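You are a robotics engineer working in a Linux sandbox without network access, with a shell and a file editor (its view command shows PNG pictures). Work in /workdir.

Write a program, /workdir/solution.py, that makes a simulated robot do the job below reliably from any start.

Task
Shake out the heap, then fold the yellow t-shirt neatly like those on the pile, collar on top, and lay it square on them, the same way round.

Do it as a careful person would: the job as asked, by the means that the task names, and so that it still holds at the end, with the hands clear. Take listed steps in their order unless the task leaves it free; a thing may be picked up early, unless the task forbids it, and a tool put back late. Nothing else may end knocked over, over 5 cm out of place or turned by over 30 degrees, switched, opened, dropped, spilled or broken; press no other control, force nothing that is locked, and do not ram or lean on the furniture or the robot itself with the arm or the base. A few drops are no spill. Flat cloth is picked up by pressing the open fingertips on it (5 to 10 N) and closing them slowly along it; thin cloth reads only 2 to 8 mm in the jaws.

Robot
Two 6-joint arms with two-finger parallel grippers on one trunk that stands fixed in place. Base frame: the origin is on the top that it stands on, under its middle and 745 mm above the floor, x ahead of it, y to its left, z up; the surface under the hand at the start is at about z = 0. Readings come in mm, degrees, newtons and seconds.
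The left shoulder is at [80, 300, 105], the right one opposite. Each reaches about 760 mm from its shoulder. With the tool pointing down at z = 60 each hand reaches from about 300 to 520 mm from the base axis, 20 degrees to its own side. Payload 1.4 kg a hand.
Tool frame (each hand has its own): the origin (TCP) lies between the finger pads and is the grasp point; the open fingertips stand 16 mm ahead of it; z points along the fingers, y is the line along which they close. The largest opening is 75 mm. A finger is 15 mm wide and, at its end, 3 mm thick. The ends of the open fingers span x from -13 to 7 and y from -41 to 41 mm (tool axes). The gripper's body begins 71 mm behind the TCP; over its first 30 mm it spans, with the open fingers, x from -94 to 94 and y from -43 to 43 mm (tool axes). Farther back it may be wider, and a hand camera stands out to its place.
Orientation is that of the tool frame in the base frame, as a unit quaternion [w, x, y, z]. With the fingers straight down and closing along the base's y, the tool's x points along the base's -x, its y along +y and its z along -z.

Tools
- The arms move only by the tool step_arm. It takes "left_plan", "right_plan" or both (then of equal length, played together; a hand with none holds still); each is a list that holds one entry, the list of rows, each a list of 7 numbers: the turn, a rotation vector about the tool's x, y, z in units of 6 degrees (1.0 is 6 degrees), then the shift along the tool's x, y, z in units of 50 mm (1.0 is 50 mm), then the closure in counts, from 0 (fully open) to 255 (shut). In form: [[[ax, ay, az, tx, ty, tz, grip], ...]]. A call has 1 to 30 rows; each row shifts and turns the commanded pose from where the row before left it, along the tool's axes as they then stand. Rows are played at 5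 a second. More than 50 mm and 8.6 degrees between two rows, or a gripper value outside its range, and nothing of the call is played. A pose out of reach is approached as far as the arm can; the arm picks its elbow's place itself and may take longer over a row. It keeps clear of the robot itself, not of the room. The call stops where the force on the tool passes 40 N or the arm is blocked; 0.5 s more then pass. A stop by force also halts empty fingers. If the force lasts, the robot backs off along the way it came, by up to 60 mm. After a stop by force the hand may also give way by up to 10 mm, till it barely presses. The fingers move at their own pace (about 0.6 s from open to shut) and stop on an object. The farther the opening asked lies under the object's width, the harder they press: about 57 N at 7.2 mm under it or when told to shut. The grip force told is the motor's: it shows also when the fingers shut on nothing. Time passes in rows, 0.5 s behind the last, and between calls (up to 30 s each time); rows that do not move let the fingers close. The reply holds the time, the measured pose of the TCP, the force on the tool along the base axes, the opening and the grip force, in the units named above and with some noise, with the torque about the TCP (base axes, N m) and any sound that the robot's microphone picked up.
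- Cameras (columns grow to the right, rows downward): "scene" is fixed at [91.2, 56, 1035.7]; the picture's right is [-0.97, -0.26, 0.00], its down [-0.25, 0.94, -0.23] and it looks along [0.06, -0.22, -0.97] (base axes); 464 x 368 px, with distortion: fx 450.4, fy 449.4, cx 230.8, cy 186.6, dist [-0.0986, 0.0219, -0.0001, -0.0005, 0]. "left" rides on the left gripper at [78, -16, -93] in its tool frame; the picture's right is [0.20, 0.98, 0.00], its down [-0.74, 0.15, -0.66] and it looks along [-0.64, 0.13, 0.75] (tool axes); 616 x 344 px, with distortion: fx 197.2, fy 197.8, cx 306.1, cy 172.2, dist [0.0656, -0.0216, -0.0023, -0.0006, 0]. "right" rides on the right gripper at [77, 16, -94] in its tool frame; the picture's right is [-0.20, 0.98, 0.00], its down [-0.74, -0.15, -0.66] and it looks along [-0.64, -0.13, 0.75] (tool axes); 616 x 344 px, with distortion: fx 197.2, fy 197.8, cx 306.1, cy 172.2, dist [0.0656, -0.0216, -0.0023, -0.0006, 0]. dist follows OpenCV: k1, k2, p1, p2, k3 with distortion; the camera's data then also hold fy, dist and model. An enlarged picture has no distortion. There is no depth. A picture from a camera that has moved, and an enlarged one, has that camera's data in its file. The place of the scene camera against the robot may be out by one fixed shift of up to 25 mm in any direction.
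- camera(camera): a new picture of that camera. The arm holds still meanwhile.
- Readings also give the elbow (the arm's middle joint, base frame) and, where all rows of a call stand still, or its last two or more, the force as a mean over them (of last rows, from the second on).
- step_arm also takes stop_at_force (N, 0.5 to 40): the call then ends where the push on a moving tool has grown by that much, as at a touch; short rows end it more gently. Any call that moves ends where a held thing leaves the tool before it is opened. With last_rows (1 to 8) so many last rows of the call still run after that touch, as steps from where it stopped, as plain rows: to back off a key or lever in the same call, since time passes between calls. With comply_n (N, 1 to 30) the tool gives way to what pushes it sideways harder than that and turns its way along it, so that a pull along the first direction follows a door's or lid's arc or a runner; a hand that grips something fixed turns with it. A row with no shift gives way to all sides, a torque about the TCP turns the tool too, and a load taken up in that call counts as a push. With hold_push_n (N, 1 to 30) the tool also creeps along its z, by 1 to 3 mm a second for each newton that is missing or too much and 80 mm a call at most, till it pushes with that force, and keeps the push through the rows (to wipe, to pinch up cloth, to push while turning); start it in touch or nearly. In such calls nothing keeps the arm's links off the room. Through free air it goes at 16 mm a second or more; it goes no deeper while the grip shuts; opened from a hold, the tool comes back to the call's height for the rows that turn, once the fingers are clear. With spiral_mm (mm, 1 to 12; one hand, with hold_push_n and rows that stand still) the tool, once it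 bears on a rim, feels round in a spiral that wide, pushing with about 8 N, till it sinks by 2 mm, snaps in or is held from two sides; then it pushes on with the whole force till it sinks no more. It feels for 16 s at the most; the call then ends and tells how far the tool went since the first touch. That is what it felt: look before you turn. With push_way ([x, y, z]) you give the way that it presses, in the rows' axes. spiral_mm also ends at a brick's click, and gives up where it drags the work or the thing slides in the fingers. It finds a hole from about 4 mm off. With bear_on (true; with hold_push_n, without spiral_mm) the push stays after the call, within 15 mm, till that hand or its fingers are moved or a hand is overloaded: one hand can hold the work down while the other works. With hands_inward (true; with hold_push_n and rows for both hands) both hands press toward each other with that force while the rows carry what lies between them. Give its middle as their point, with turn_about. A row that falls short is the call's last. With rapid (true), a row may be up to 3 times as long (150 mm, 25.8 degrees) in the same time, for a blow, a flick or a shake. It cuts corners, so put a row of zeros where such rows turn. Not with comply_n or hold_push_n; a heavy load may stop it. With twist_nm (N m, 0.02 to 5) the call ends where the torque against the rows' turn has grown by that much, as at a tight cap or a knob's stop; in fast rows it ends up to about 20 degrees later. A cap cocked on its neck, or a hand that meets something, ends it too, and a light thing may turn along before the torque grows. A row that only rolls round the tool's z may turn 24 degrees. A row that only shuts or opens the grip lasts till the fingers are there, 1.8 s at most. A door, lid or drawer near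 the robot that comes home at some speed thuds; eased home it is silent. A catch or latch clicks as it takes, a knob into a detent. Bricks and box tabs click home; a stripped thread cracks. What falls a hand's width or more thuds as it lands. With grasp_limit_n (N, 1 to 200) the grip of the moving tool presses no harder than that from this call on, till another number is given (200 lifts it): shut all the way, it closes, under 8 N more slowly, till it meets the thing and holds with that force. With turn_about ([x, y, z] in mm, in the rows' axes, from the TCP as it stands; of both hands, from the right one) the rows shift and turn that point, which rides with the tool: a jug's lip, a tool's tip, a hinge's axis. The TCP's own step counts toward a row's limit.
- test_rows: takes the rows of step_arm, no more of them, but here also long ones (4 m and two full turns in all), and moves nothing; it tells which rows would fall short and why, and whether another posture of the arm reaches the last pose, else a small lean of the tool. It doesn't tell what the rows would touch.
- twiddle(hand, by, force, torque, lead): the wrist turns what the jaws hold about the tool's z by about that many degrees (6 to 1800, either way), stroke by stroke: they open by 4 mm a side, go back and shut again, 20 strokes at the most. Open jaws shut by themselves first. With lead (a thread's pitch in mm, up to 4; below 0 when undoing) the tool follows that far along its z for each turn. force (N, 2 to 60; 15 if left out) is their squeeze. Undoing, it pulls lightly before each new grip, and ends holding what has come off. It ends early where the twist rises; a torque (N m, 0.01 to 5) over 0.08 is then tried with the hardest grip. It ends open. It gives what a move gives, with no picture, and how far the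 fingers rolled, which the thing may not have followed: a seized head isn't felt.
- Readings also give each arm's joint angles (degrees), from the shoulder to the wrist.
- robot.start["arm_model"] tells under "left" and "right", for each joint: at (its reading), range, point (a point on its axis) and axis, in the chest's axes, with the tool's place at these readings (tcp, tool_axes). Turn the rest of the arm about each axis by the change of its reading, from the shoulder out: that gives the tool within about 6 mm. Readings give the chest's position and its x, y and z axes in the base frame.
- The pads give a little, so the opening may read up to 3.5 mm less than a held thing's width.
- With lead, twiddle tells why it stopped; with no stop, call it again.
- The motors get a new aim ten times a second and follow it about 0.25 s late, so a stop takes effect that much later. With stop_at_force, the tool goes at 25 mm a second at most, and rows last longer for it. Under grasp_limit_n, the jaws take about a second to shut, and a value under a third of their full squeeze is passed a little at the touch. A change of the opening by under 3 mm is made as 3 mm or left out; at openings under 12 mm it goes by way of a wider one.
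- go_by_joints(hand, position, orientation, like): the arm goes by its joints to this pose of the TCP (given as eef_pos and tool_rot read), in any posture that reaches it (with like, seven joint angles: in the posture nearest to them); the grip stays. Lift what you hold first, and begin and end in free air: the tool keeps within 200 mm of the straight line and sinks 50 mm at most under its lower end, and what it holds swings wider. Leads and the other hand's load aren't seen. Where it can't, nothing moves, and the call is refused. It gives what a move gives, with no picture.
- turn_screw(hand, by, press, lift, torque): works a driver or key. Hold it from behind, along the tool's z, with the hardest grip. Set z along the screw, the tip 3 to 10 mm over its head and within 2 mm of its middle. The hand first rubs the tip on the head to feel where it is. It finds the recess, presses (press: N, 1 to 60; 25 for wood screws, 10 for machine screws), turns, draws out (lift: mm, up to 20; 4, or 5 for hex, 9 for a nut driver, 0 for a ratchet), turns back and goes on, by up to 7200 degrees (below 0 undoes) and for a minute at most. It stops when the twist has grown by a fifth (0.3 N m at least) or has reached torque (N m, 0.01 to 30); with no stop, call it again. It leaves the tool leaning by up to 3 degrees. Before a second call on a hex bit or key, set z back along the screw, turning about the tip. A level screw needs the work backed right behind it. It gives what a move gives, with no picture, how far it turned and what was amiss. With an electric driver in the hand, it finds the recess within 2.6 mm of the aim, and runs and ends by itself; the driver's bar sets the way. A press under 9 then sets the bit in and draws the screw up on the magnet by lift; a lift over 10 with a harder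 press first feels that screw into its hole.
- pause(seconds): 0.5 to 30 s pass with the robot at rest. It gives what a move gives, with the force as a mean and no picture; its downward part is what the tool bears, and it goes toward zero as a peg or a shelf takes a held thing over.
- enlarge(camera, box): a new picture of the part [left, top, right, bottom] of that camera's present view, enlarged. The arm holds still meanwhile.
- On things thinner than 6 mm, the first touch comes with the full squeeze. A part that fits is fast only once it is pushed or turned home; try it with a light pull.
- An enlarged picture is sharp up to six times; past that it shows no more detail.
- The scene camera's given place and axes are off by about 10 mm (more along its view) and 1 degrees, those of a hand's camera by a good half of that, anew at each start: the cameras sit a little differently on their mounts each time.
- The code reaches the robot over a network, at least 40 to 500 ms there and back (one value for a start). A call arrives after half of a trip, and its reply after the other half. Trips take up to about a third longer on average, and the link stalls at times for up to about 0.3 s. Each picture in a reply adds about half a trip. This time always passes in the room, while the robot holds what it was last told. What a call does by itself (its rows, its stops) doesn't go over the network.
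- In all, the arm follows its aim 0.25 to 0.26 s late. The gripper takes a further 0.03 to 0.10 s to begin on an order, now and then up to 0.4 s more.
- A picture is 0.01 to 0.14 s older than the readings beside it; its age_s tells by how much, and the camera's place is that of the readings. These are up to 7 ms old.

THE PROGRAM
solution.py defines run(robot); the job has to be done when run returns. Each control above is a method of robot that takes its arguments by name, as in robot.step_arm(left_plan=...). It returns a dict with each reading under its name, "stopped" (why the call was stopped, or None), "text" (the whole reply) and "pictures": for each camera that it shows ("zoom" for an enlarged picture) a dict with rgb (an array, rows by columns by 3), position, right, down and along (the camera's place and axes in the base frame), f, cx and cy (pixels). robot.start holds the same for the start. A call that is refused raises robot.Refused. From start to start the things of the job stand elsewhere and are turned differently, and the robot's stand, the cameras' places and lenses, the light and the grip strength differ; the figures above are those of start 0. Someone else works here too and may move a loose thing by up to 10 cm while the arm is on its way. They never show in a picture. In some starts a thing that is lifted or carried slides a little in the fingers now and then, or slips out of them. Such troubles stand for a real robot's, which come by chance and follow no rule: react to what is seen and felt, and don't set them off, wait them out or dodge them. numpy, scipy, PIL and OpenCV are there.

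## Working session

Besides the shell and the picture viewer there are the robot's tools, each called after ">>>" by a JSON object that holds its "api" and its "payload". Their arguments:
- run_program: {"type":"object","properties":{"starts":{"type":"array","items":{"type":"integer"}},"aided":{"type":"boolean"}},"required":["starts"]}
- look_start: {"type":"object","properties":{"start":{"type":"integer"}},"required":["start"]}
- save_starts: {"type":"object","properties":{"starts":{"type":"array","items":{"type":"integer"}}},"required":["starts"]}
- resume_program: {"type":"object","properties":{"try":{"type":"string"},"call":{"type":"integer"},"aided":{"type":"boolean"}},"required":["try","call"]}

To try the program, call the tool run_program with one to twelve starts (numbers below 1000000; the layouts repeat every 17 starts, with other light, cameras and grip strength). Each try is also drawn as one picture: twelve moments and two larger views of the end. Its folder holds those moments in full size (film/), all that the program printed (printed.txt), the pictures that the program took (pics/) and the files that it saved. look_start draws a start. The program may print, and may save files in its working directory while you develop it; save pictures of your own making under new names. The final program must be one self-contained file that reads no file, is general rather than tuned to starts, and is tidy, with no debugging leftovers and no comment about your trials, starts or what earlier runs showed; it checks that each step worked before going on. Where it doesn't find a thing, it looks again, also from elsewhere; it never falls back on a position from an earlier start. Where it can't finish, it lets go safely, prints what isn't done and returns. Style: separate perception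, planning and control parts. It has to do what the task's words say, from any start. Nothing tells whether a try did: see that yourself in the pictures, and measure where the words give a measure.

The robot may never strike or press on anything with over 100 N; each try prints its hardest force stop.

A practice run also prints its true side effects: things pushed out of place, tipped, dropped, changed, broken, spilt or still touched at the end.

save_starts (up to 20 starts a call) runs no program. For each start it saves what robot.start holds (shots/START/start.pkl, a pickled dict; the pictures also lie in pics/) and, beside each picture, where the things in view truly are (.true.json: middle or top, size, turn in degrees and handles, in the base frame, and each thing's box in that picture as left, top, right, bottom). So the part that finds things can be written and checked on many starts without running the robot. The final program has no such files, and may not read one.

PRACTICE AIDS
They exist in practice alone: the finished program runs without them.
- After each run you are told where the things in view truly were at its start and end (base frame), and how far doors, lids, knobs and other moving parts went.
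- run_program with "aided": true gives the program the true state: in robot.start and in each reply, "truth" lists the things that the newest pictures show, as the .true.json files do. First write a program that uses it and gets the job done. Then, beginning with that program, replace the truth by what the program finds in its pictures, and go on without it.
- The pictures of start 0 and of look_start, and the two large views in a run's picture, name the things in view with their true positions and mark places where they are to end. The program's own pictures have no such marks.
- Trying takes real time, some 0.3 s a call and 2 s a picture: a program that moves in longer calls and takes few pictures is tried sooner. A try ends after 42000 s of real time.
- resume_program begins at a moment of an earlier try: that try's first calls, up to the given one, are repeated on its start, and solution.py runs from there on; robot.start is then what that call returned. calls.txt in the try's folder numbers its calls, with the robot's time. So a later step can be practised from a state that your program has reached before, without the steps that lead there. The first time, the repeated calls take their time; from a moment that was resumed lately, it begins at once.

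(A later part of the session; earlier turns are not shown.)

```bash
cd /workdir; wc -l src/*.py; cat src/i_plans.py
```

```text
    65 src/a_head.py
   177 src/b_sight.py
   342 src/c_reach.py
    41 src/ctl0.py
   157 src/d_calib.py
    89 src/dev.py
   121 src/e_arms.py
   191 src/f_station.py
   140 src/g_shirt.py
   236 src/h_moves.py
   595 src/i_plans.py
   309 src/j_job.py
    30 src/kin.py
    15 src/resume.py
    28 src/t1x.py
    38 src/x_ops.py
  2574 total
from c_reach import *
from g_shirt import *
# =============================================================================
# Planning: grips, and the courses along which the cloth is carried
# =============================================================================
# A move is (grip, course); a course lists the fingertips' x, y and z and how far the cloth has been turned.

CORNER_INSET, OVERHANG, STROKE_ROOM, RELEASE_LEAN, TAUT = 15.0, 15.0, 25.0, 45.0, 13.0
# Ways to hold the folded shirt, best first: the hands' span, and how far the hand may turn on the side that was folded first
# and on the other. A hand that pinches aslant shifts the two halves against each other.
HOLDS = ((135, 9, 9), (144, 9, 9), (144, 27, 0), (144, 18, 9), (144, 27, 9), (135, 27, 18), (135, 45, 45), (150, 45, 45), (120, 45, 45))
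# Row by row as the fingers shut, the shares that are left of a grip's opening, sweep and roll.
CLOSING = np.array([(1, 1, 1), (0.85, 0.6, 0.4), (0.62, 0.35, 0.2), (0.4, 0.15, 0.05), (0.18, 0.03, 0), (0, 0.01, 0), (0, 0, 0)])
ARC = np.array([(0.08, 0.3), (0.3, 0.62), (0.5, 0.7), (0.7, 0.6), (0.92, 0.22), (1.0, 0.0)])


class Bite(NamedTuple):
    """How far in an edge is gripped, how far the hand dips for it, and the least that its layers read in the jaws."""
    depth: float
    dip: float
    gap: float


HEM, FLANK, PACKET = Bite(26, 1.5, 1.7), Bite(22, 2.0, 1.3), Bite(37, 8.5, 4.5)
DOUBLE_HEM, DOUBLE_FLANK = Bite(34, 6.0, 2.9), Bite(30, 4.5, 2.9)


class Grip:
    """A pinch whose fingertips come down on both sides of `point` and meet there."""
    sweep, dip, roll, skid, gap = 0.0, 0.0, 0.0, 0.0, EMPTY_GAP

    def __init__(self, point, outward, opening=42.0, slack=(-45, 45), z=0.0):
        self.point, self.outward, self.opening, self.slack, self.z = np.asarray(point, float), unit(outward), opening, slack, z

    def spins(self, hand):
        heading = bearing(self.point - foot(hand))
        return [heading + wrap(bearing(self.outward) + quarter - heading) for quarter in (90, -90)]

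    def sense(self, spin):
        return np.sign(direction(spin + 90) @ self.outward)

    def choices(self, cell, hand, spin):
        sense = self.sense(spin)
        return cell.choices(hand, at_height(self.point, self.z), spin, self.slack, [-sense * (self.dip + self.roll)],
                            stroke=(sense * self.sweep, sense * self.roll))

    def widening(self, closed):
        """How much farther the fingers must open to pass the edge when the pinch ends in this pose."""
        return obliquity(closed[3] - bearing(self.outward) - 90) if self.sweep else 1.0

    def width(self, closed):
        return min(self.opening * self.widening(closed), OPEN)

    def closing(self, closed, more_dip=0.0):
        """The poses from where the open fingers come down to where they are shut."""
        sense, sweep = self.sense(closed[3]), self.sweep * self.widening(closed)
        cants = (self.dip + more_dip + self.roll * (1 - CLOSING[:, 2:])) / self.widening(closed)
        poses = stroked(np.tile(closed, (len(CLOSING), 1)), sense * sweep * CLOSING[:, 1:2], sense * (self.dip + self.roll - cants))
        poses[:, :2] -= self.skid * (closed[4:] @ direction(closed[3])) * direction(closed[3])
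        return poses + sweep * np.radians(cants[0]) * CLOSING[:, :1] * UP


class Scoop(Grip):
    """A grip that takes all layers at an edge: one finger holds them down, the other sweeps in along the table.

    The hand dips towards the sweeping finger, and rolls farther that way as friction bends the wrist back.
    """
    roll, run_up = 6.0, 11.0

    def __init__(self, edge, outward, bite, slack=(-36, 36)):
        super().__init__(edge - bite.depth * unit(outward), outward, bite.depth + self.run_up, slack)
        self.sweep, self.dip, self.gap = self.opening / 2, bite.dip, bite.gap


class SlantScoop(Scoop):
    """A scoop that meets its edge aslant, and so must allow for the mm that the fingertips skid for each degree of tilt."""
    run_up, skid = 17.0, 0.25


def by_hand(grips):
    return dict(zip(SIDE, sorted(grips, key=lambda grip: -grip.point[1])))


def tip_grips(cloth, skirt, askew):
    """Pairs of grips at the tips of the outline, the likeliest to be the cuffs first.

    On a heap those are the outermost sharp tips, other than the collar, which juts out most boldly. A shirt that was held
    `askew`, by a cuff and the opposite corner of the hem, lies with its other cuff farthest ahead.
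    """
    tips = cloth.tips(45)
    if len(tips) < 2:
        raise Setback("the shirt shows no tips to hold it by")
    sharp = np.array([point for point, _, _ in tips[:max(sum(share < 0.345 for _, _, share in tips), 2)]])
    doubt = 40 * (np.linalg.norm(sharp - (cloth.tips(70) or tips)[0][0], axis=1) < 70)
    wanted = sharp[[(sharp[:, 1] - doubt).argmax(), (sharp[:, 1] + doubt).argmin()]]
    if skirt:
        wanted = skirt.place(CUFF * [[1, 1], [1, -1]])
    elif askew:
        far = max((point for point, _, _ in tips), key=lambda point: point[0])
        wanted = [far, max(wanted, key=lambda point: np.linalg.norm(point - far))]
    pairs = [pair for pair in itertools.combinations(tips, 2) if np.linalg.norm(pair[0][0] - pair[1][0]) > 120]
    pairs.sort(key=lambda pair: cdist(wanted, [pair[0][0], pair[1][0]]).min(1).sum())
    return [by_hand(Grip(point - 11 * outward, outward) for point, outward, _ in pair) for pair in pairs[:5]]


def corner_grip(cloth, frame, side, slack):
    """A grip at a corner of the hem; `slack` is how far the hand may turn towards and away from the flank."""
    corner, down, aside = frame.place([0, side * HALF_WIDTH]), frame.way([-1, 0]), frame.way([0, side])
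    near = [tip for tip, _, _ in cloth.tips(25) if np.linalg.norm(tip - corner) < 28]
    corner = near[0] if near else cloth.edge(corner, unit(down + aside))
    flank = cloth.edge(corner - 22 * down, aside, 3.0)
    return Scoop(cloth.edge(flank - 12 * aside, down, 3.0), down, HEM, side * np.array(slack))


def hem_grips(cloth, frame, slack):
    return dict(zip(SIDE, (corner_grip(cloth, frame, side, slack) for side in ((1, -1) if abs(frame.heading) < 120 else (-1, 1)))))


def flank_grips(cloth, frame, side):
    """Grips at both ends of a flank: at the hem and under the sleeve."""
    outward = frame.way([0, side])
    edge = cloth.edge(frame.place([225, side * HALF_WIDTH]), outward, 4.0, 30.0)
    return corner_grip(cloth, frame, side, (45, -45)), Scoop(edge, outward, HEM, (-45, 45))


def fold_line_grips(cloth, frame, side, inset):
    """Grips at the hem and at the shoulder, on the line along which that side is folded."""
    up = frame.way([1, 0])
    hem = cloth.edge(frame.place([0, side * HEM_FOLD]), -up, 3.0)
    shoulder = cloth.edge(frame.place([407, side * (SIDE_FOLD - 4)]), up, 3.0)
    return Scoop(hem, -up, HEM._replace(depth=21)), Grip(shoulder - inset * up, frame.way([-0.35, side]))


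def fold_edge_grips(cloth, frame, side, slack):
    """Grips at both ends of a side's fold; the hands may turn by `slack`."""
    outward, hem = frame.way([0, side]), frame.local(cloth.edge(frame.place([0, side * (HEM_FOLD - 20)]), frame.way([-1, 0])))[0]
    edges = [cloth.edge(frame.place([u, side * fold_line(u)]), outward, 5.0, 30.0) for u in (hem + 13, 380)]
    return by_hand(Scoop(edge, outward, DOUBLE_FLANK, (-slack, slack)) for edge in edges)


def crosswise(frame):
    return abs(frame.heading) > 45


def fold_over(grip, target, z):
    """The move that carries a grip over the line halfway to its target."""
    share, rise = ARC.T[:, :, None]
    way = target - grip.point
    return grip, np.hstack([grip.point + share * way, rise * np.linalg.norm(way) / 2 + grip.z + share * (z - grip.z), 0 * share])


def side_fold(cloth, frame, side):
    """The moves that fold in what lies beyond one side's fold line, at the sleeve and nearest to the hem."""
    (u, v), outward, moves = (frame.local(cloth.outline) * [1, side]).T, frame.way([0, side]), []
    beyond = v - fold_line(u)
    for upper in (True, False):
        zone = u > CROSS_FOLD + 15 if upper else u < CROSS_FOLD - 45
        overhang = beyond[zone].max(initial=0)
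        if overhang > OVERHANG + 5 * (not upper):
            tip = u[zone & (beyond > overhang - min(40, 0.4 * overhang))]
            at = min((tip.min() + tip.max()) / 2, np.inf if upper else tip.min() + 22)
            edge = cloth.edge(frame.place([at, side * (fold_line(at) + overhang)]), outward)
            grip = Scoop(edge, outward, FLANK._replace(depth=np.clip(0.35 * overhang, FLANK.depth, 27)))
            held = frame.local(grip.point)
            wider, ahead = (-3, 0) if not upper else (-1, 15) if crosswise(frame) else (5, -13)
            line = min(fold_line(at) + wider, side * held[1] - 14)
            moves.append(fold_over(grip, frame.place([held[0] + ahead, 2 * side * line - held[1]]), 13.0))
    return moves


def flanks(cloth, frame, u):
    """The v of both edges of a shirt whose sides are folded in."""
    edges = frame.local([cloth.edge(frame.place([u, side * fold_line(u)]), frame.way([0, side])) for side in (1, -1)])
    return np.clip(abs(edges[:, 1]), fold_line(u) - 8, fold_line(u) + 14) * [1, -1]


def end_grip(frame, edge, bite, slack):
    """A grip on one side of the folded shirt's lower end; the hand may turn by `slack` to make room for the other."""
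    return Scoop(edge, frame.way([-1, 0]), bite, np.sign(frame.local(edge)[1]) * np.array([27, -slack]))


def flank_grip(cloth, frame, side):
    """A grip near the hem that sweeps in aslant over the folded flank."""
    edge = cloth.edge(frame.place([22, side * HEM_FOLD]), frame.way([0, side]), 4.0, 30.0)
    return SlantScoop(edge, frame.way([-1, side]), DOUBLE_FLANK, side * np.array([9, -18]))


def cross_folds(cloth, frame, first):
    """Pairs of moves that lay the hem over to the shoulders and draw it taut, the best for the shirt's heading first.

    They aim towards the side that was folded `first`, since the hem springs towards the other one, whose flap lies loose.
    """
    places = flanks(cloth, frame, 35.0) - [CORNER_INSET, -CORNER_INSET]
    at_hem = [end_grip(frame, cloth.edge(frame.place([0, v]), frame.way([-1, 0])), DOUBLE_HEM, 63) for v in places]
    options = [(at_hem, 425.0, 6.0), ([flank_grip(cloth, frame, side) for side in (1, -1)], 412.0, 13.0)]
    options[1] = options[1][:2] + (V.get('aside', 13.0),)  # DEV
    for grips, hem, aside in options[::-1 if crosswise(frame) else 1]:
        held = frame.local([grip.point for grip in grips])
        half = np.ptp(held[:, 1]) / 2 + 4
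        yield [fold_over(grip, frame.place([hem - u, side * half + first * aside]), 17.0)
               for grip, u, side in zip(grips, held[:, 0], (1, -1))]


def stacking(cloth, frame, first, pile, hold):
    """The moves that lift the folded shirt by its fold and lay it on the pile, its other face up."""
    span, *slacks = hold
    middle, places = flanks(cloth, frame, CROSS_FOLD + 45).mean(), (first * span / 2, -first * span / 2)
    fold = frame.local([cloth.edge(frame.place([CROSS_FOLD, middle + v]), frame.way([-1, 0])) for v in places])[:, 0].mean()
    held, turn = fold + PACKET.depth, wrap(pile.heading + 180 - frame.heading)
    drop, end = LENGTH - held, held + (CROSS_FOLD - fold) / 2 - 9
    lift = [(*frame.place([held + ahead, middle]), z, 0) for ahead, z in ((8, 35), (55, 125), (80, PILE_TOP + drop + 12))]
    lay = [(*pile.place([end + ahead, 0]), PILE_TOP + z, turn)
           for ahead, z in ((drop + 30, drop + 12), (drop + 26, drop - 38), (0.63 * drop, 0.52 * drop), (50, 50), (0, 18))]
    course = np.vstack([lift, np.linspace(lift[-1], lay[0], 5)[1:-1], lay])
    spreads = np.r_[1.0, np.full(len(course) - 1, 1 + TAUT / span)]
    aside = np.pad(spreads * direction(frame.heading + course[:, 3] + 90), ((0, 2), (0, 0))).T
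    return [(end_grip(frame, frame.place([fold, middle + v]), PACKET, slack), course + v * aside) for v, slack in zip(places, slacks)]


def sequence(*stages):
    return {hand: [stage[hand] for stage in stages] for hand in stages[0]}


def pinches(cell, now, grips):
    """For each way round of the hands, the poses in which they can make their grips, as (cost, poses), cheapest first."""
    ways = [[(hand, grip.choices(cell, hand, spin)) for spin in grip.spins(hand)] for hand, grip in grips.items()]
    return [cell.matches(dict(choices), now) for choices in itertools.product(*ways)]


def approach(cell, now, poses, height=135.0):
    """Legs that bring the hands to a little above these poses."""
    for rise in (60, 40):
        up = cell.rows({**now, **poses}, {hand: [p + rise * UP] for hand, p in poses.items()}, (), 80, 20)
        legs = up and cell.route(now, {hand: up[hand][-1] for hand in poses}, height)
        if legs:
            return legs
    raise NoWay(f"no clear path for the {' and '.join(poses)} hand")


def along_course(hand, closed, end, course):
    """Poses along a course, changing evenly from the one at the pinch to the one at its end."""
    travel = np.cumsum(np.linalg.norm(np.diff(np.vstack([closed[:3], course[:, :3]]), axis=0), axis=1))
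    total, poses = course[-1, 3], []
    for (*point, turn), share in zip(course[:-1], travel / travel[-1]):
        heading = bearing(point[:2] - foot(hand))
        spin = (1 - share) * (closed[3] + turn) + share * (end[3] + turn - total)
        lean = (1 - share) * turned(closed[4:], turn) + share * turned(end[4:], turn - total)
        poses.append([*point, np.clip(spin, heading - 104, heading + 104), *lean])
    return np.vstack([on_tips(poses), end])


def leaving(held, way, opening, climb):
    """The poses of a hand that has opened towards one side, has stroked on that way, climbing, and has risen."""
    closing = tool_axes(held)[:, 1]
    ahead = np.r_[np.sign(closing[:2] @ way) * closing[:2], np.zeros(4)]
    return held + opening * (np.c_[[0.5, 0.96, 1.08]] * ahead + abs(closing[2]) / 2 * UP) + np.c_[[1 + climb / 2, 1.5 + climb, 46]] * UP


def corrected(path, grip, course, held):
    """A path that ends where the cloth belongs which is really held, rather than the grip's point."""
    miss, way = np.clip(held - grip.point, -11, 11), unit(course[0, :2] - grip.point)
    shift = np.linspace(miss, turned(miss - 2 * (miss @ way) * way, course[-1, 3]), len(path))
    return path + np.pad(shift, ((0, 0), (0, 4)))


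def landings(cell, hand, grip, closed, course):
    """The choices of poses in which to let go at the end of a course: the mirror image of the pinch is best."""
    *tip, turn = course[-1]
    back = unit(grip.point - course[0, :2])
    sense, skew = grip.sense(closed[3]), round(2 * wrap(closed[3] - bearing(back) - 90, 180))
< truncated lines 289-369 >
...ft(far + 10, z) for z in (high - 85, high + 5) * lay.shakes]
        for shaking, (more, inward) in itertools.product((shakes, []) if shakes else ([],), LAY_SHIFTS):
            x, stages = lay.x + more, []
            for ahead, z in ((620, np.clip(lay.length + 35, 400, high)), (620, lay.length + 14), (620 - lay.sweep, lay.length - 18),
                             (min(x + 200, 770 - lay.sweep - 0.85 * lay.length), 158), (x + 55, 42), (x, 4)):
                y = lay.y - inward + (ahead - x) * np.tan(np.radians(lay.slant))
                y = max(y, side * self.aside()) if z > 295 else y
                stages.append(self.pair([ahead, side * y], z, side * lay.slant))
            paths = self.cell.rows(now, sequence(*shaking, *stages), (), [120] * len(shaking) + [25, 40, 35] + [lay.pace] * 3, 24)
            if paths:
                return paths
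        raise Setback("no way to lay the shirt down")


def draping(cell, now, hands):
    """Paths that lower hanging cloth over the middle of the table; a single hand draws it out towards its own side."""
    ways = [[(x, None, z), (380, None, 60)] for x, z in ((480, 255), (410, 145))] + [[(430, None, 120)]]
    if len(hands) == 1:
        ways = [[(400, 60, top), (360, -110, top), (340, 120, 130), (340, 250, 6)] for top in (300, 220, 150)] + ways
    for way in ways:
        keys = {hand: [holding(hand, np.array([x, now[hand][1] if y is None else y * SIDE[hand]]), z, now[hand][3],
                               SIDE[hand] != cell.open_side) for x, y, z in way] for hand in hands}
        paths = cell.rows(now, keys, (), 60, 20)
        if paths:
            return paths
    raise NoWay("no way to lay the shirt down")


def lifts(cell, now, grips, widest):
    """Ways to hold the cloth up by two grips, best first, as (grips, poses at the pinch, paths, hang)."""
    between = grips["left"].point - grips["right"].point
    middle, turn = grips["left"].point - between / 2, wrap(90 - bearing(between))
    options = []
    for found in pinches(cell, now, grips):
        ranked = []
        for cost, closed in found:
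            spins = {hand: np.clip(closed[hand][3] + turn, -35 * side - 85, -35 * side + 85) for hand, side in SIDE.items()}
            ranked.append((cost + sum(((spins[hand] - closed[hand][3] - turn) / 60)**2 for hand in SIDE), closed, spins))
        options += sorted(ranked, key=lambda option: option[0])[:25:8]
    for _, closed, spins in sorted(options, key=lambda option: option[0])[:8]:
        raised = {hand: p + 55 * UP for hand, p in closed.items()}
        for top, (x, z) in itertools.product(HANG_TOPS, ((480, 255), (410, 145))):
            hang = Hang(cell, max(np.linalg.norm(between) + (-15 if widest else 10), 180), spins, top)
            places = np.linspace([*middle, 55, -turn], [x, middle[1] / 2, z, -turn / 3], 2 + int(abs(turn) / 40))[1:]
            stages = [hang.pair(place[:2], *place[2:]) for place in places]
            paths = cell.rows(closed, sequence(raised, *stages, hang.aloft(535, 330), hang.aloft(*top, widest)), (), 85, 22)
            if paths:
                yield grips, closed, paths, hang


# =============================================================================
# Planning: poses for looking and for being seen
# =============================================================================

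PILE_RADIUS = 150.0


def park_pose(hand):
    return pose([450.0, 310.0 * SIDE[hand]], 120.0, 0.0, 68.0)


def showing_pose(cell, hand, tip, lean_bearing, camera, other):
    """A pose that shows the fingertips to the camera past the gripper's body, or None."""
    heading = bearing(tip[:2] - foot(hand))
    grid = np.array([(heading + spin, heading + way, size) for spin in range(-90, 91, 30) for way in range(-160, 161, 20)
                     for size in range(30, 81, 8)])
    poses = on_tips(np.c_[np.tile(tip, (len(grid), 1)), grid[:, 0], (grid[:, 2] * direction(grid[:, 1])).T])
    sight = np.einsum("nij,i->nj", tool_axes(poses), unit(camera - tip))
    clear = np.degrees(np.arccos(-sight[:, 2])) > np.where(sight[:, 0] < -0.2, 62, 50)
    lowest = (cell.obstacle(hand, poses)[0][:, 3:8, 2] - BALL_RADII[3:8]).min(1)
    fine = clear & (lowest > tip[2] + 25) & (cell.strain(hand, poses, other) < 0.5)
    fine &= cell.strain(hand, poses - 65 * UP, other) < 0.5
    cost = grid[:, 2] / 20 + abs(grid[:, 1] - heading - lean_bearing) / 50 + abs(grid[:, 0] - heading) / 120
    return poses[fine][cost[fine].argmin()] if fine.any() else None


def camera_angles(cell, hand, poses, points):
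    """For each pose, the lines from the hand's camera to the points, and how far down and aside they lie in its view."""
    sights = points - cell.obstacle(hand, poses)[0][:, None, CAMERA_BALL]
    x, y, z = np.moveaxis(sights @ tool_axes(poses), -1, 0)
    return sights, np.degrees(np.arctan2(0.2 * SIDE[hand] * y - x, z)), np.degrees(np.arctan2(abs(y), np.hypot(x, z)))


def viewing_poses(cell, hand, point, radius, other):
    """Poses in which the hand's camera has a circle in view beyond the fingertips, the steepest view first."""
    heading = bearing(point - foot(hand))
    grid = np.reshape(np.meshgrid(range(-150, 101, 50), range(-150, 151, 50), (170, 230, 290, 350), range(-90, 91, 45),
                                  range(0, 61, 15), range(-30, 31, 15)), (6, -1)).T
    poses = np.c_[point + turned(grid[:, :2], heading), grid[:, 2], heading + grid[:, 3], turned(grid[:, 4:], heading)]
    poses = poses[cell.strain(hand, poses, other) < 0.2]
    sights, down, aside = camera_angles(cell, hand, poses, at_height(point + radius * direction(np.arange(0, 360, 45)).T, PILE_TOP))
    beyond = np.maximum.reduce([2 * (2 - down), down - 42, aside - 44, 0 * down]).max(1)
    middle = sights.mean(1)
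    return poses[np.argsort(np.hypot(*middle[:, :2].T) / -middle[:, 2] + beyond / 8)][:30:3]


def survey_poses(cell, hand, now, points, outward, count):
    """A tour of poses, as unlike as can be, from which the hand's camera looks down on a corner of the shirt's edge."""
    poses = np.random.default_rng(0).uniform([130, -220, 80, -105, -45, -45], [570, 360, 190, 105, 45, 45], (8000, 6))
    poses[:, 1] *= SIDE[hand]
    poses[:, 3] += np.degrees(np.arctan2(*(poses[:, :2] - foot(hand)).T[::-1]))
    poses = poses[cell.strain(hand, poses, cell.obstacle(OTHER[hand], now[OTHER[hand]])) == 0]
    sights, down, aside = camera_angles(cell, hand, poses, points)
    shown = (down > 2) & (down < np.where(aside > 28, 75, 35)) & (aside < 52)
    shown &= np.linalg.norm(sights, axis=-1) < -2.2 * sights[..., 2]
    worth = np.linalg.eigvalsh(np.einsum("np,pi,pj->nij", shown, outward[:, :2], outward[:, :2])) @ [1.0, 0.1]
    poses = poses[np.argsort(-worth)[:np.clip((worth > 12).sum(), 60, 300)]]
    angles = joint_angles(hand, poses[:, :3], tool_axes(poses))[0]
    apart, chosen, tour = cdist(angles, angles), [0], [0]
    while len(chosen) < count:
        chosen.append(apart[chosen].min(0).argmax())
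    while len(tour) < count:
        tour.append(min(set(chosen) - set(tour), key=apart[tour[-1]].item))
    return poses[tour]


# =============================================================================
# Planning: sliding the pile
# =============================================================================

BOARD, GYRATION = np.array([270.0, 220.0]), 115.0
STAND_OFF, PUSH_CANTS, PUSH_LENGTH, PUSH_LAG = 35.0, (24.0, 17.0, 10.0), 190.0, 8.0


def pile_places(cloth, frame, pile):
    """Places beside the folded shirt to which the pile could be slid, best first; it is turned to spare the hands some turning."""
    side = np.sign(pile.place(FOLDED_MIDDLE)[1] - cloth.centre[1])
    square = pile.heading - wrap(pile.heading, 180)
    heading = pile.heading + np.clip(square + np.clip(wrap(frame.heading + 180 - square) / 4 - 4, -20, 20) - pile.heading, -24, 24)
    corners = FOLDED_MIDDLE + BOARD / 2 * [[1, 1], [1, -1], [-1, 1], [-1, -1]]
    for turn, ahead, room in itertools.product((0, 15, -15), (0, 30, -30), (15, 50)):
        x = 390 + 25 * direction(heading)[0] + ahead
        breadth = abs(Frame([x, 0], heading + turn, FOLDED_MIDDLE).place(corners)[:, 1]).max()
        yield Frame([x, side * ((cloth.outline[:, 1] * side).max() + breadth + room)], heading + turn, FOLDED_MIDDLE)


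def clearing(cloth, pile, side):
    """Moves to choose from that draw a shirt off the pile, which stands on that side; none if it lies clear of the board."""
    points = np.argwhere(cloth.inside[::15, ::15] > 14) * 15 + MAP_ORIGIN
    beyond = (abs(pile.local(points) - FOLDED_MIDDLE) - BOARD / 2).max(1)
    if not (beyond < 10).any():
        return []
    on_top = sorted(points[beyond < -45], key=lambda point: -side * point[1])[:24:6]
    beside = points[beyond > 45][np.argsort(beyond[beyond > 45])][:24:6]
    grips = [Grip(point, (0, side), slack=(-90, 90), z=z) for part, z in ((on_top, PILE_TOP + 6), (beside, 0.0)) for point in part]
    y = np.clip(pile.place(FOLDED_MIDDLE)[1] - side * 400, -220, 220)
    return [[fold_over(grip, np.array([340, y]), 40.0)] for grip in grips]


def slide_corner(start, goal):
    """Where the pile's middle turns on its way round the front of the arm's foot."""
    ends = [frame.place(FOLDED_MIDDLE) for frame in (start, goal)]
    outer = max(ends, key=lambda point: abs(point[1]))
    return np.array([np.clip(290.0, outer[0], max(ends[0][0], ends[1][0])), outer[1]])


def gliding(cell, hand, tips, spins, cants):
    """Poses that take the fingertips through these points, one pose a row, in the easiest of several ways.

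    Each way has its own list of spins, one for each point, and its own cant.
    """
    options = []
    for way, cant in zip(spins, cants):
        found = [cell.choices(hand, tip, spin, cants=[cant]) for tip, spin in zip(tips, way)]
        if all(len(poses) for poses, _ in found):
            options.append((sum(costs[0] for _, costs in found), np.array([poses[0, 0] for poses, _ in found])))
    if not options:
        raise NoWay("no way to slide the pile")
    keys = min(options, key=lambda option: option[0])[1]
    rows = np.r_[0, np.cumsum(spacing({hand: keys}, 15.0, 5.0) + 1e-6)]
    ticks = np.r_[0.0, 0.08, 0.16, 0.28, 0.5, np.linspace(min(1, rows[-1]), rows[-1], 1 + int(rows[-1]))]
    return resample(keys, np.interp(ticks, rows, range(len(keys))))


def dragging(cell, hand, start, goal):
    """Poses that press on the pile's middle and take it from one frame to another."""
    first, corner, last = start.place(FOLDED_MIDDLE), slide_corner(start, goal), goal.place(FOLDED_MIDDLE)
    travel = np.r_[0, np.cumsum(np.linalg.norm(np.diff([first, corner, last], axis=0), axis=1) + 1e-6)]
    shares = np.linspace(0, 1, 2 + int(travel[-1] / 45))
    points = resample(np.array([first, corner, last]), np.interp(shares * travel[-1], travel, range(3)))
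    spins = bearing(points.mean(0) - foot(hand)) + np.c_[-60:61:30] + (shares - 0.5) * wrap(goal.heading - start.heading)
    return gliding(cell, hand, at_height(points, PILE_TOP), spins, np.zeros(5))


def heading_after(heading, lever, shift):
    """The board's heading once a fingertip at that lever from its middle has pushed it by `shift`."""
    for _ in range(12):
        heading += np.degrees(turned(lever, heading + 90) @ shift / 12 / (GYRATION**2 + lever @ lever))
    return heading


def passes_foot(start, goal):
    """Whether the board keeps off the plate of the arm's foot on the straight way between two frames."""
    first, last = start.place(FOLDED_MIDDLE), goal.place(FOLDED_MIDDLE)
    corners = [(96.0, y * np.sign(last[1])) for y in (200, 300, 400)]
    frames = [Frame(first + share * (last - first), start.heading + share * wrap(goal.heading - start.heading))
              for share in np.linspace(0, 0.9, 19)]
    room = [(abs(frame.local(corners)) - BOARD / 2).max(1).min() for frame in frames]
    return min(room) > min(22, room[0] - 2)


def waypoint(pile, home):
    """The frame to which the pile is pushed next: its home, or a place ahead of that on the way round the arm's foot.

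    On that way the board is turned so that the edge which is pushed faces where it goes. The aim is a little short of
    home, since the hands cannot push the board back from far ahead.
    """
    here, there = pile.place(FOLDED_MIDDLE), home.place(FOLDED_MIDDLE)
    if abs(here[1]) > abs(there[1]) - 40 or passes_foot(pile, home):
        return Frame(there - [8, 0], home.heading, FOLDED_MIDDLE)
    places = there + np.c_[30:260:10] * [1, 0]
    goals = [Frame(place, home.heading + np.clip(wrap(bearing(place - here) - 90 - home.heading, 180), -17, 17), FOLDED_MIDDLE)
             for place in places]
    return next((goal for goal in goals if passes_foot(pile, goal)), goals[-1])


def push_strokes(pile, target):
    """Pushes on the board's edge towards a frame, best first, as the fingertips' points and headings, and the frame reached."""
    way = pile.local(target.place(FOLDED_MIDDLE)) - FOLDED_MIDDLE
    nearest = 90 * round(bearing(way) / 90)
    for side, slant in itertools.product((nearest, nearest + 90 * np.sign(bearing(way) - nearest)), (25, 10)):
        inward, course = direction(side), direction(np.clip(bearing(way), side - slant, side + slant))
        length = way @ course / max(np.ceil(way @ course / PUSH_LENGTH), 1)
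        if unit(way) @ course < 0.65:
            continue
        middle, turn = pile.place(FOLDED_MIDDLE + length * course), np.clip(wrap(target.heading - pile.heading), -length / 9, length / 9)
        goal, edge = Frame(middle, pile.heading + turn, FOLDED_MIDDLE), abs(BOARD @ direction(side + 90)) / 2 - 32
        contacts = FOLDED_MIDDLE - inward * BOARD / 2 + np.c_[-edge:edge:5] * direction(side + 90)
        ends = [heading_after(pile.heading, contact - FOLDED_MIDDLE, goal.place(contact) - pile.place(contact)) for contact in contacts]
        errors = abs(np.array(ends) - goal.heading)
        for k in np.argsort(errors)[:(errors < errors.min() + 14).sum():3]:
            end = Frame(middle, ends[k], FOLDED_MIDDLE)
            stroke = np.linspace(pile.place(contacts[k]), end.place(contacts[k] + PUSH_LAG * inward), 4)
            yield (np.vstack([pile.place(contacts[k] - STAND_OFF * inward), stroke]),
                   side + np.r_[pile.heading, np.linspace(pile.heading, end.heading, 4)], end)


def pushing(cell, hands, strokes):
    """The first push that a hand can make with its fingertips ahead of its body, as (hand, poses, direction, frame reached)."""
    for (points, headings, end), cant, hand in itertools.product(strokes, PUSH_CANTS, hands):
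        arm = bearing(points.mean(0) - foot(hand))
        spins = [headings - headings[2] + arm + wrap(headings[2] + quarter - arm) for quarter in (-90, 90)]
        with contextlib.suppress(NoWay):
            return hand, gliding(cell, hand, at_height(points, 0.0), spins, (cant, -cant)), direction(headings[-1]), end
    raise NoWay("no way to push the pile")
```

```bash
cd /workdir; cat src/j_job.py
```

```text
from h_moves import *
# =============================================================================
# The job
# =============================================================================

PACKET_TOP = PILE_TOP + 28.0
SURVEY_FIT, FLAT_FIT, FOLDED_FIT = 0.8, 0.62, 0.45
EDGE_TOLERANCE, SIZE_TOLERANCE, ATTEMPTS = 33.0, 38.0, 2


class Job:
    def __init__(self, robot):
        self.station = Station(robot)
        self.handler = Handler(self.station)
        self.arms, self.cell = self.station.arms, self.station.cell
        self.cloth = self.shape = self.frame = self.fit = None
        self.pile_hand = self.home = self.pile = None
        self.top, self.surveys, self.first_side = (pink, PILE_TOP), [9, 7], 0.0

    def prepare(self):
        self.pile_hand, glimpsed = self.station.spot_pile()
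        self.cell.open_side = SIDE[self.pile_hand]
        area, centre = patch_in(self.station.view_from_above(self.pile_hand, glimpsed), *self.top)
        place = centre if area else glimpsed
        self.station.robot.note('pile at', glimpsed, area, centre)  # DEV
        self.station.calibrate(place)
        self.pile = self.find_pile(place)

    def locate(self, shape, guess, shift=80, turn=25):
        """Looks at the shirt, which should have this shape, and tells how well it has."""
        self.cloth, self.shape = self.station.look(15.0 if shape is FOLDED else 4.0), shape
        self.frame, self.fit = match(self.cloth, shape, guess, shift, turn)
        self.station.robot.show(None, self.cloth.rgb, [], [self.cloth.outline, self.frame.place(shape)])  # DEV
        self.station.robot.note('located', self.station.robot.name, self.frame.origin, round(self.frame.heading, 1), round(self.fit, 2), self.cloth.area)  # DEV
        return self.fit

    def stage(self, number, name):  # DEV
        self.station.robot.stage, self.station.robot.name, self.station.robot.probing = number, name, bool(number)  # DEV
# DEV
    @staticmethod
    def check(fine, trouble):
        if not fine:
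            raise Untidy(trouble)

    def insist(self, step, *arguments):
        """Takes a step; where the fingers miss the cloth, looks again and repeats it."""
        for _ in range(3):
            try:
                return step(*arguments)
            except Missed as trouble:
                self.station.robot.note('Missed', trouble)  # DEV
                if self.frame:
                    self.locate(self.shape, self.frame, 110, 15)
        return step(*arguments)

    def hang_by_tips(self, skirt, askew):
        self.cloth, self.frame = self.station.look(), None
        self.station.robot.show('heap', self.cloth.rgb, [grip.point for grip in tip_grips(self.cloth, skirt, askew)[0].values()])  # DEV
        self.handler.shake_out(tip_grips(self.cloth, skirt, askew), self.cloth, BY_CUFFS)
        return self.locate(pattern(end=295), Frame([480, 45 * self.cell.open_side], 180))

    def hang_by_hem(self):
        self.handler.shake_out([hem_grips(self.cloth, self.frame, slack) for slack in ((9, -27), (54, -63))], self.cloth, BY_HEM)
        return self.locate(pattern(), Frame([155, 0], BY_HEM.slant * self.cell.open_side))

    def hang_by_flank(self):
        side, hands = self.cell.open_side, (self.pile_hand, OTHER[self.pile_hand])
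        self.handler.shake_out([dict(zip(hands, flank_grips(self.cloth, self.frame, side)))], self.cloth, BY_FLANK)
        self.locate(SKIRT, Frame([340, 120 * side], -90 * side))

    def survey(self):
        if self.surveys and match(self.cloth, SKIRT, self.frame, 0, 0)[1] > SURVEY_FIT:
            self.station.survey(self.cloth, self.frame, self.surveys.pop(0))
            self.locate(self.shape, self.frame, 30, 5)

    def spread_out(self):
        """Shakes the shirt out by its tips until its hem shows, and then by the hem until all of it lies flat.

        The hands cannot turn the folded shirt right round, so the way that the pile faces decides which face has to be up now.
        """
        askew, face_up = False, abs(self.pile.heading) < 90
        flips = V.get('flips', 0)  # DEV
        for _ in range(10):
            if _ >= V.get('hangs', 10): break  # DEV
            skirt = self.frame and find_skirt(self.cloth, self.frame)
            try:
                if skirt:
                    self.shape, self.frame = SKIRT, skirt
                    self.survey()
                    self.stage('1', 'hem')  # DEV
                    with contextlib.suppress(NoWay, Missed):
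                        if self.insist(self.hang_by_hem) > FLAT_FIT and abs(self.frame.heading) < 12:
                            if flips: flips -= 1; self.stage('', 'flank'); self.insist(self.hang_by_flank); continue  # DEV
                            if (self.cloth.flower is not None) == face_up:
                                return self.survey()
                            self.stage('', 'flank')  # DEV
                            self.insist(self.hang_by_flank)
                        continue
                self.stage('', 'cuff')  # DEV
                self.insist(self.hang_by_tips, skirt, askew)
                askew = True
            except Slipped:
                self.station.robot.note('Slipped')  # DEV
                self.frame, askew = None, False
        raise Setback("the shirt does not come to lie flat")

    def hang_by_side(self, folded):
        """Lays the shirt out face down, hanging from the line of its first fold, or from that fold if it is there."""
        side, hands = self.cell.open_side, (self.pile_hand, OTHER[self.pile_hand])
        if folded:
            self.handler.shake_out([fold_edge_grips(self.cloth, self.frame, -side, slack) for slack in (18, 36)], self.cloth, BY_FOLD)
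        else:
            self.handler.shake_out([dict(zip(hands, fold_line_grips(self.cloth, self.frame, side, inset)))
                                    for inset in (15, 24, 35, 50)], self.cloth, BY_FOLD_LINE)
        return self.locate(without_corner(pattern([-side]), side), Frame([312, 212 * side], -90 * side))

    def turn_over(self):
        self.stage('2', 'sidehang')  # DEV
        for number in range(4):
            self.check(self.insist(self.hang_by_side, number > 0) > FOLDED_FIT, "the shirt did not land flat when it was turned over")
            self.stage(f'2{"abcd"[number]}', 'rehang')  # DEV
            if number < V.get('rehang', 0): continue  # DEV
            if lies_spread(self.cloth, self.frame, self.cell.open_side) and 288 < self.frame.origin[0] < 332:
                return

    def fold_side(self, side, shape):
        """Folds in what sticks out on one side, with both hands at once if they can, and looks for the shape that gives."""
        moves = side_fold(self.cloth, self.frame, side)
        if not moves:
            return
        try:
            self.handler.carry([moves], self.cloth, 40.0, gently=True)
        except NoWay:
            self.station.robot.note('one by one')  # DEV
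            for move in moves:
                self.handler.carry([[move]], self.cloth, 40.0, gently=True)
        self.locate(shape, self.frame, 20, 5)

    def fold_sides(self):
        """Folds both sides over the back; a shirt that lies face up is turned over with the first of them."""
        side = self.first_side = self.cell.open_side * (1 if self.cloth.flower is None else -1)
        if self.cloth.flower is None:
            self.stage('2', 'side')  # DEV
            self.insist(self.fold_side, side, without_fold(side))
        else:
            self.turn_over()
        self.stage('3', 'side')  # DEV
        self.insist(self.fold_side, -side, STRIP)
        self.stage('', 'tuck')  # DEV
        for loose in (side, -side):
            with contextlib.suppress(NoWay, Missed):
                self.insist(self.fold_side, loose, STRIP)
        self.check(self.fit > FOLDED_FIT, "the sides are not folded in straight")

    def fold_across(self):
        self.handler.carry(cross_folds(self.cloth, self.frame, self.first_side), self.cloth)
        self.check(self.locate(FOLDED, self.frame, 40, 10) > FOLDED_FIT, "the hem did not come to lie on the shoulders")
        self.station.robot.note('packet', np.ptp(self.frame.local(self.cloth.outline), axis=0))  # DEV

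    def see_top(self, place):
        colour, z = self.top
        return self.station.look_at_pile(self.pile_hand, place, colour, z - 6)

    def find_pile(self, place):
        """The frame of the pile that stands near a place."""
        for _ in range(3):
            top = self.see_top(place)
            if np.linalg.norm(top.centre - place) < 30:
                break
            place = top.centre
        pile, fit = folded_frame(top, self.pile)
        self.station.robot.show('pile', top.rgb, [top.flower], [top.outline, pile.place(PILED)])  # DEV
        self.station.robot.note('pile', pile.place(FOLDED_MIDDLE), round(pile.heading, 1), round(fit, 2), top.area, pile.local(top.flower), self.station.robot.things())  # DEV
        return pile

    def way_onto(self, pile):
        """Moves by which the hands can lay the shirt on a pile that stands there, or None."""
        self.cell.pile = pile
        options = (stacking(self.cloth, self.frame, self.first_side, pile, hold) for hold in HOLDS)
        options = (stacking(self.cloth, self.frame, self.first_side, pile, hold) for hold in HOLDS if hold not in V.get('skip', ()))  # DEV
        return next((moves for moves in options if any(carries(self.cell, self.arms.now, moves, 45.0))), None)

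    def off_home(self):
        """How far the pile stands from where it belongs."""
        return np.linalg.norm(self.pile.place(FOLDED_MIDDLE) - self.home.place(FOLDED_MIDDLE)) if self.home else 0.0

    def slide_pile(self, goal):
        self.cell.pile = None
        path, self.pile = dragging(self.cell, self.pile_hand, self.pile, goal), goal
        self.pile = self.find_pile(self.handler.drag(self.pile_hand, path))

    def fetch_pile(self):
        """Slides the pile to where both hands reach it."""
        self.pile = self.find_pile(self.pile.place(FOLDED_MIDDLE))
        self.home = self.home or self.pile
        for goal in itertools.islice(filter(self.way_onto, pile_places(self.cloth, self.frame, self.pile)), 3):
            self.station.robot.note('goal', goal.place(FOLDED_MIDDLE), goal.heading)  # DEV
            self.slide_pile(goal)
            if self.way_onto(self.pile):
                return
        raise NoWay("there is no place where both hands reach the pile")

    def lay_on(self):
        self.check(self.fit > FOLDED_FIT, "the folded shirt has come apart")
        moves = self.way_onto(self.pile)
        if not moves:
            raise NoWay("the hands cannot take the shirt to the pile")
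        self.handler.carry([moves], self.cloth)
        self.top = (yellow, PACKET_TOP)

    def inspect(self):
        """Whether the shirt lies face up and square on the pile."""
        top = self.see_top(self.pile.place(FOLDED_MIDDLE))
        self.station.robot.show('top', top.rgb, [], [top.outline, self.pile.place(PILED)])  # DEV
        self.station.robot.note('margins', margins(top, self.pile), top.flower is not None and self.pile.local(top.flower), self.station.robot.things())  # DEV
        self.station.robot.close_ups(self)  # DEV
        beyond = margins(top, self.pile)
        return top.flower is not None and abs(beyond).max() < EDGE_TOLERANCE and abs(beyond[:2] + beyond[2:]).max() < SIZE_TOLERANCE

    def return_pile(self):
        """Pushes the board back to its place stroke by stroke, and looks after each where the top shirt has got to."""
        self.cell.pile = None
        outline = self.pile.local(self.see_top(self.pile.place(FOLDED_MIDDLE)).outline[::8])
        for _ in range(9):
            if self.off_home() < 22:
                break
            try:
                *push, guess = pushing(self.cell, (self.pile_hand, OTHER[self.pile_hand]),
                                       push_strokes(self.pile, waypoint(self.pile, self.home)))
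            except NoWay:
                self.station.robot.trace()  # DEV
                break
            self.handler.push(*push)
            self.pile = guess
            top = self.see_top(guess.place(FOLDED_MIDDLE))
            seen, fit = match(top, outline, Frame(top.centre, guess.heading, outline.mean(0)), 20, 30)
            if fit > FLAT_FIT or np.linalg.norm(top.centre - guess.place(outline.mean(0))) > 90:
                self.pile = seen
            self.station.robot.show('back', top.rgb, [], [top.outline, self.pile.place(outline)])  # DEV
            self.station.robot.note('back', guess.place(FOLDED_MIDDLE), round(guess.heading), '->', self.pile.place(FOLDED_MIDDLE), round(self.pile.heading), round(fit, 2), self.station.robot.things())  # DEV
        self.station.robot.close_ups(self, 'home')  # DEV
        if self.off_home() > 40 or abs(wrap(self.pile.heading - self.home.heading)) > 25:
            raise Setback("the pile is not quite back in its place")

    def attempt(self):
        self.spread_out()
        self.fold_sides()
        self.stage('4', 'half')  # DEV
        self.insist(self.fold_across)
        self.fetch_pile()
        self.stage('5', 'half')  # DEV
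        self.insist(self.lay_on)
        self.check(self.inspect(), "the shirt does not lie square on the pile")

    def clear_pile(self):
        """Draws the yellow shirt off the pile."""
        self.cell.pile, self.top, place = self.pile, (yellow, PILE_TOP), self.pile.place(FOLDED_MIDDLE)
        for _ in range(6):
            cloth = self.see_top(place)
            self.station.robot.show('clear', cloth.rgb, [], [cloth.outline, self.pile.place(PILED)])  # DEV
            options = clearing(cloth, self.pile, self.cell.open_side)
            if not options:
                break
            with contextlib.suppress(Missed):
                self.handler.carry(options, cloth)
        self.top = (pink, PILE_TOP)
        self.pile = self.find_pile(place)

    def start_over(self):
        """Leaves the shirt on the table, and the pile out of the way."""
        self.handler.put_down()
        self.frame = None
        self.stage('', 'over')  # DEV
        if self.off_home() > 40:
            self.clear_pile()
            self.slide_pile(self.home)
        self.cell.pile = None

    def do(self):
        self.prepare()
        for attempts_left in reversed(range(ATTEMPTS)):
            try:
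                return self.attempt()
            except Setback as trouble:
                self.station.robot.note('Setback', trouble)  # DEV
                self.station.robot.trace()  # DEV
                if V.get('once'): raise  # DEV
                if not attempts_left:
                    raise
                print(f"Starting over: {trouble}.")
            self.start_over()

    def tidy_up(self):
        self.handler.put_down()
        if V.get('stay'): return  # DEV
        if self.off_home() > 22:
            self.return_pile()


def run(robot):
    job, troubles = Job(robot), []
    robot.job(job)  # DEV
    for part in (job.do, job.tidy_up, job.station.withdraw):
        try:
            part()
        except (Setback, robot.Refused) as trouble:
            robot.trace()  # DEV
            troubles.append(str(trouble))
    print(f"Not done: {'; '.join(troubles)}." if troubles else "The shirt lies folded on the pile.")
```

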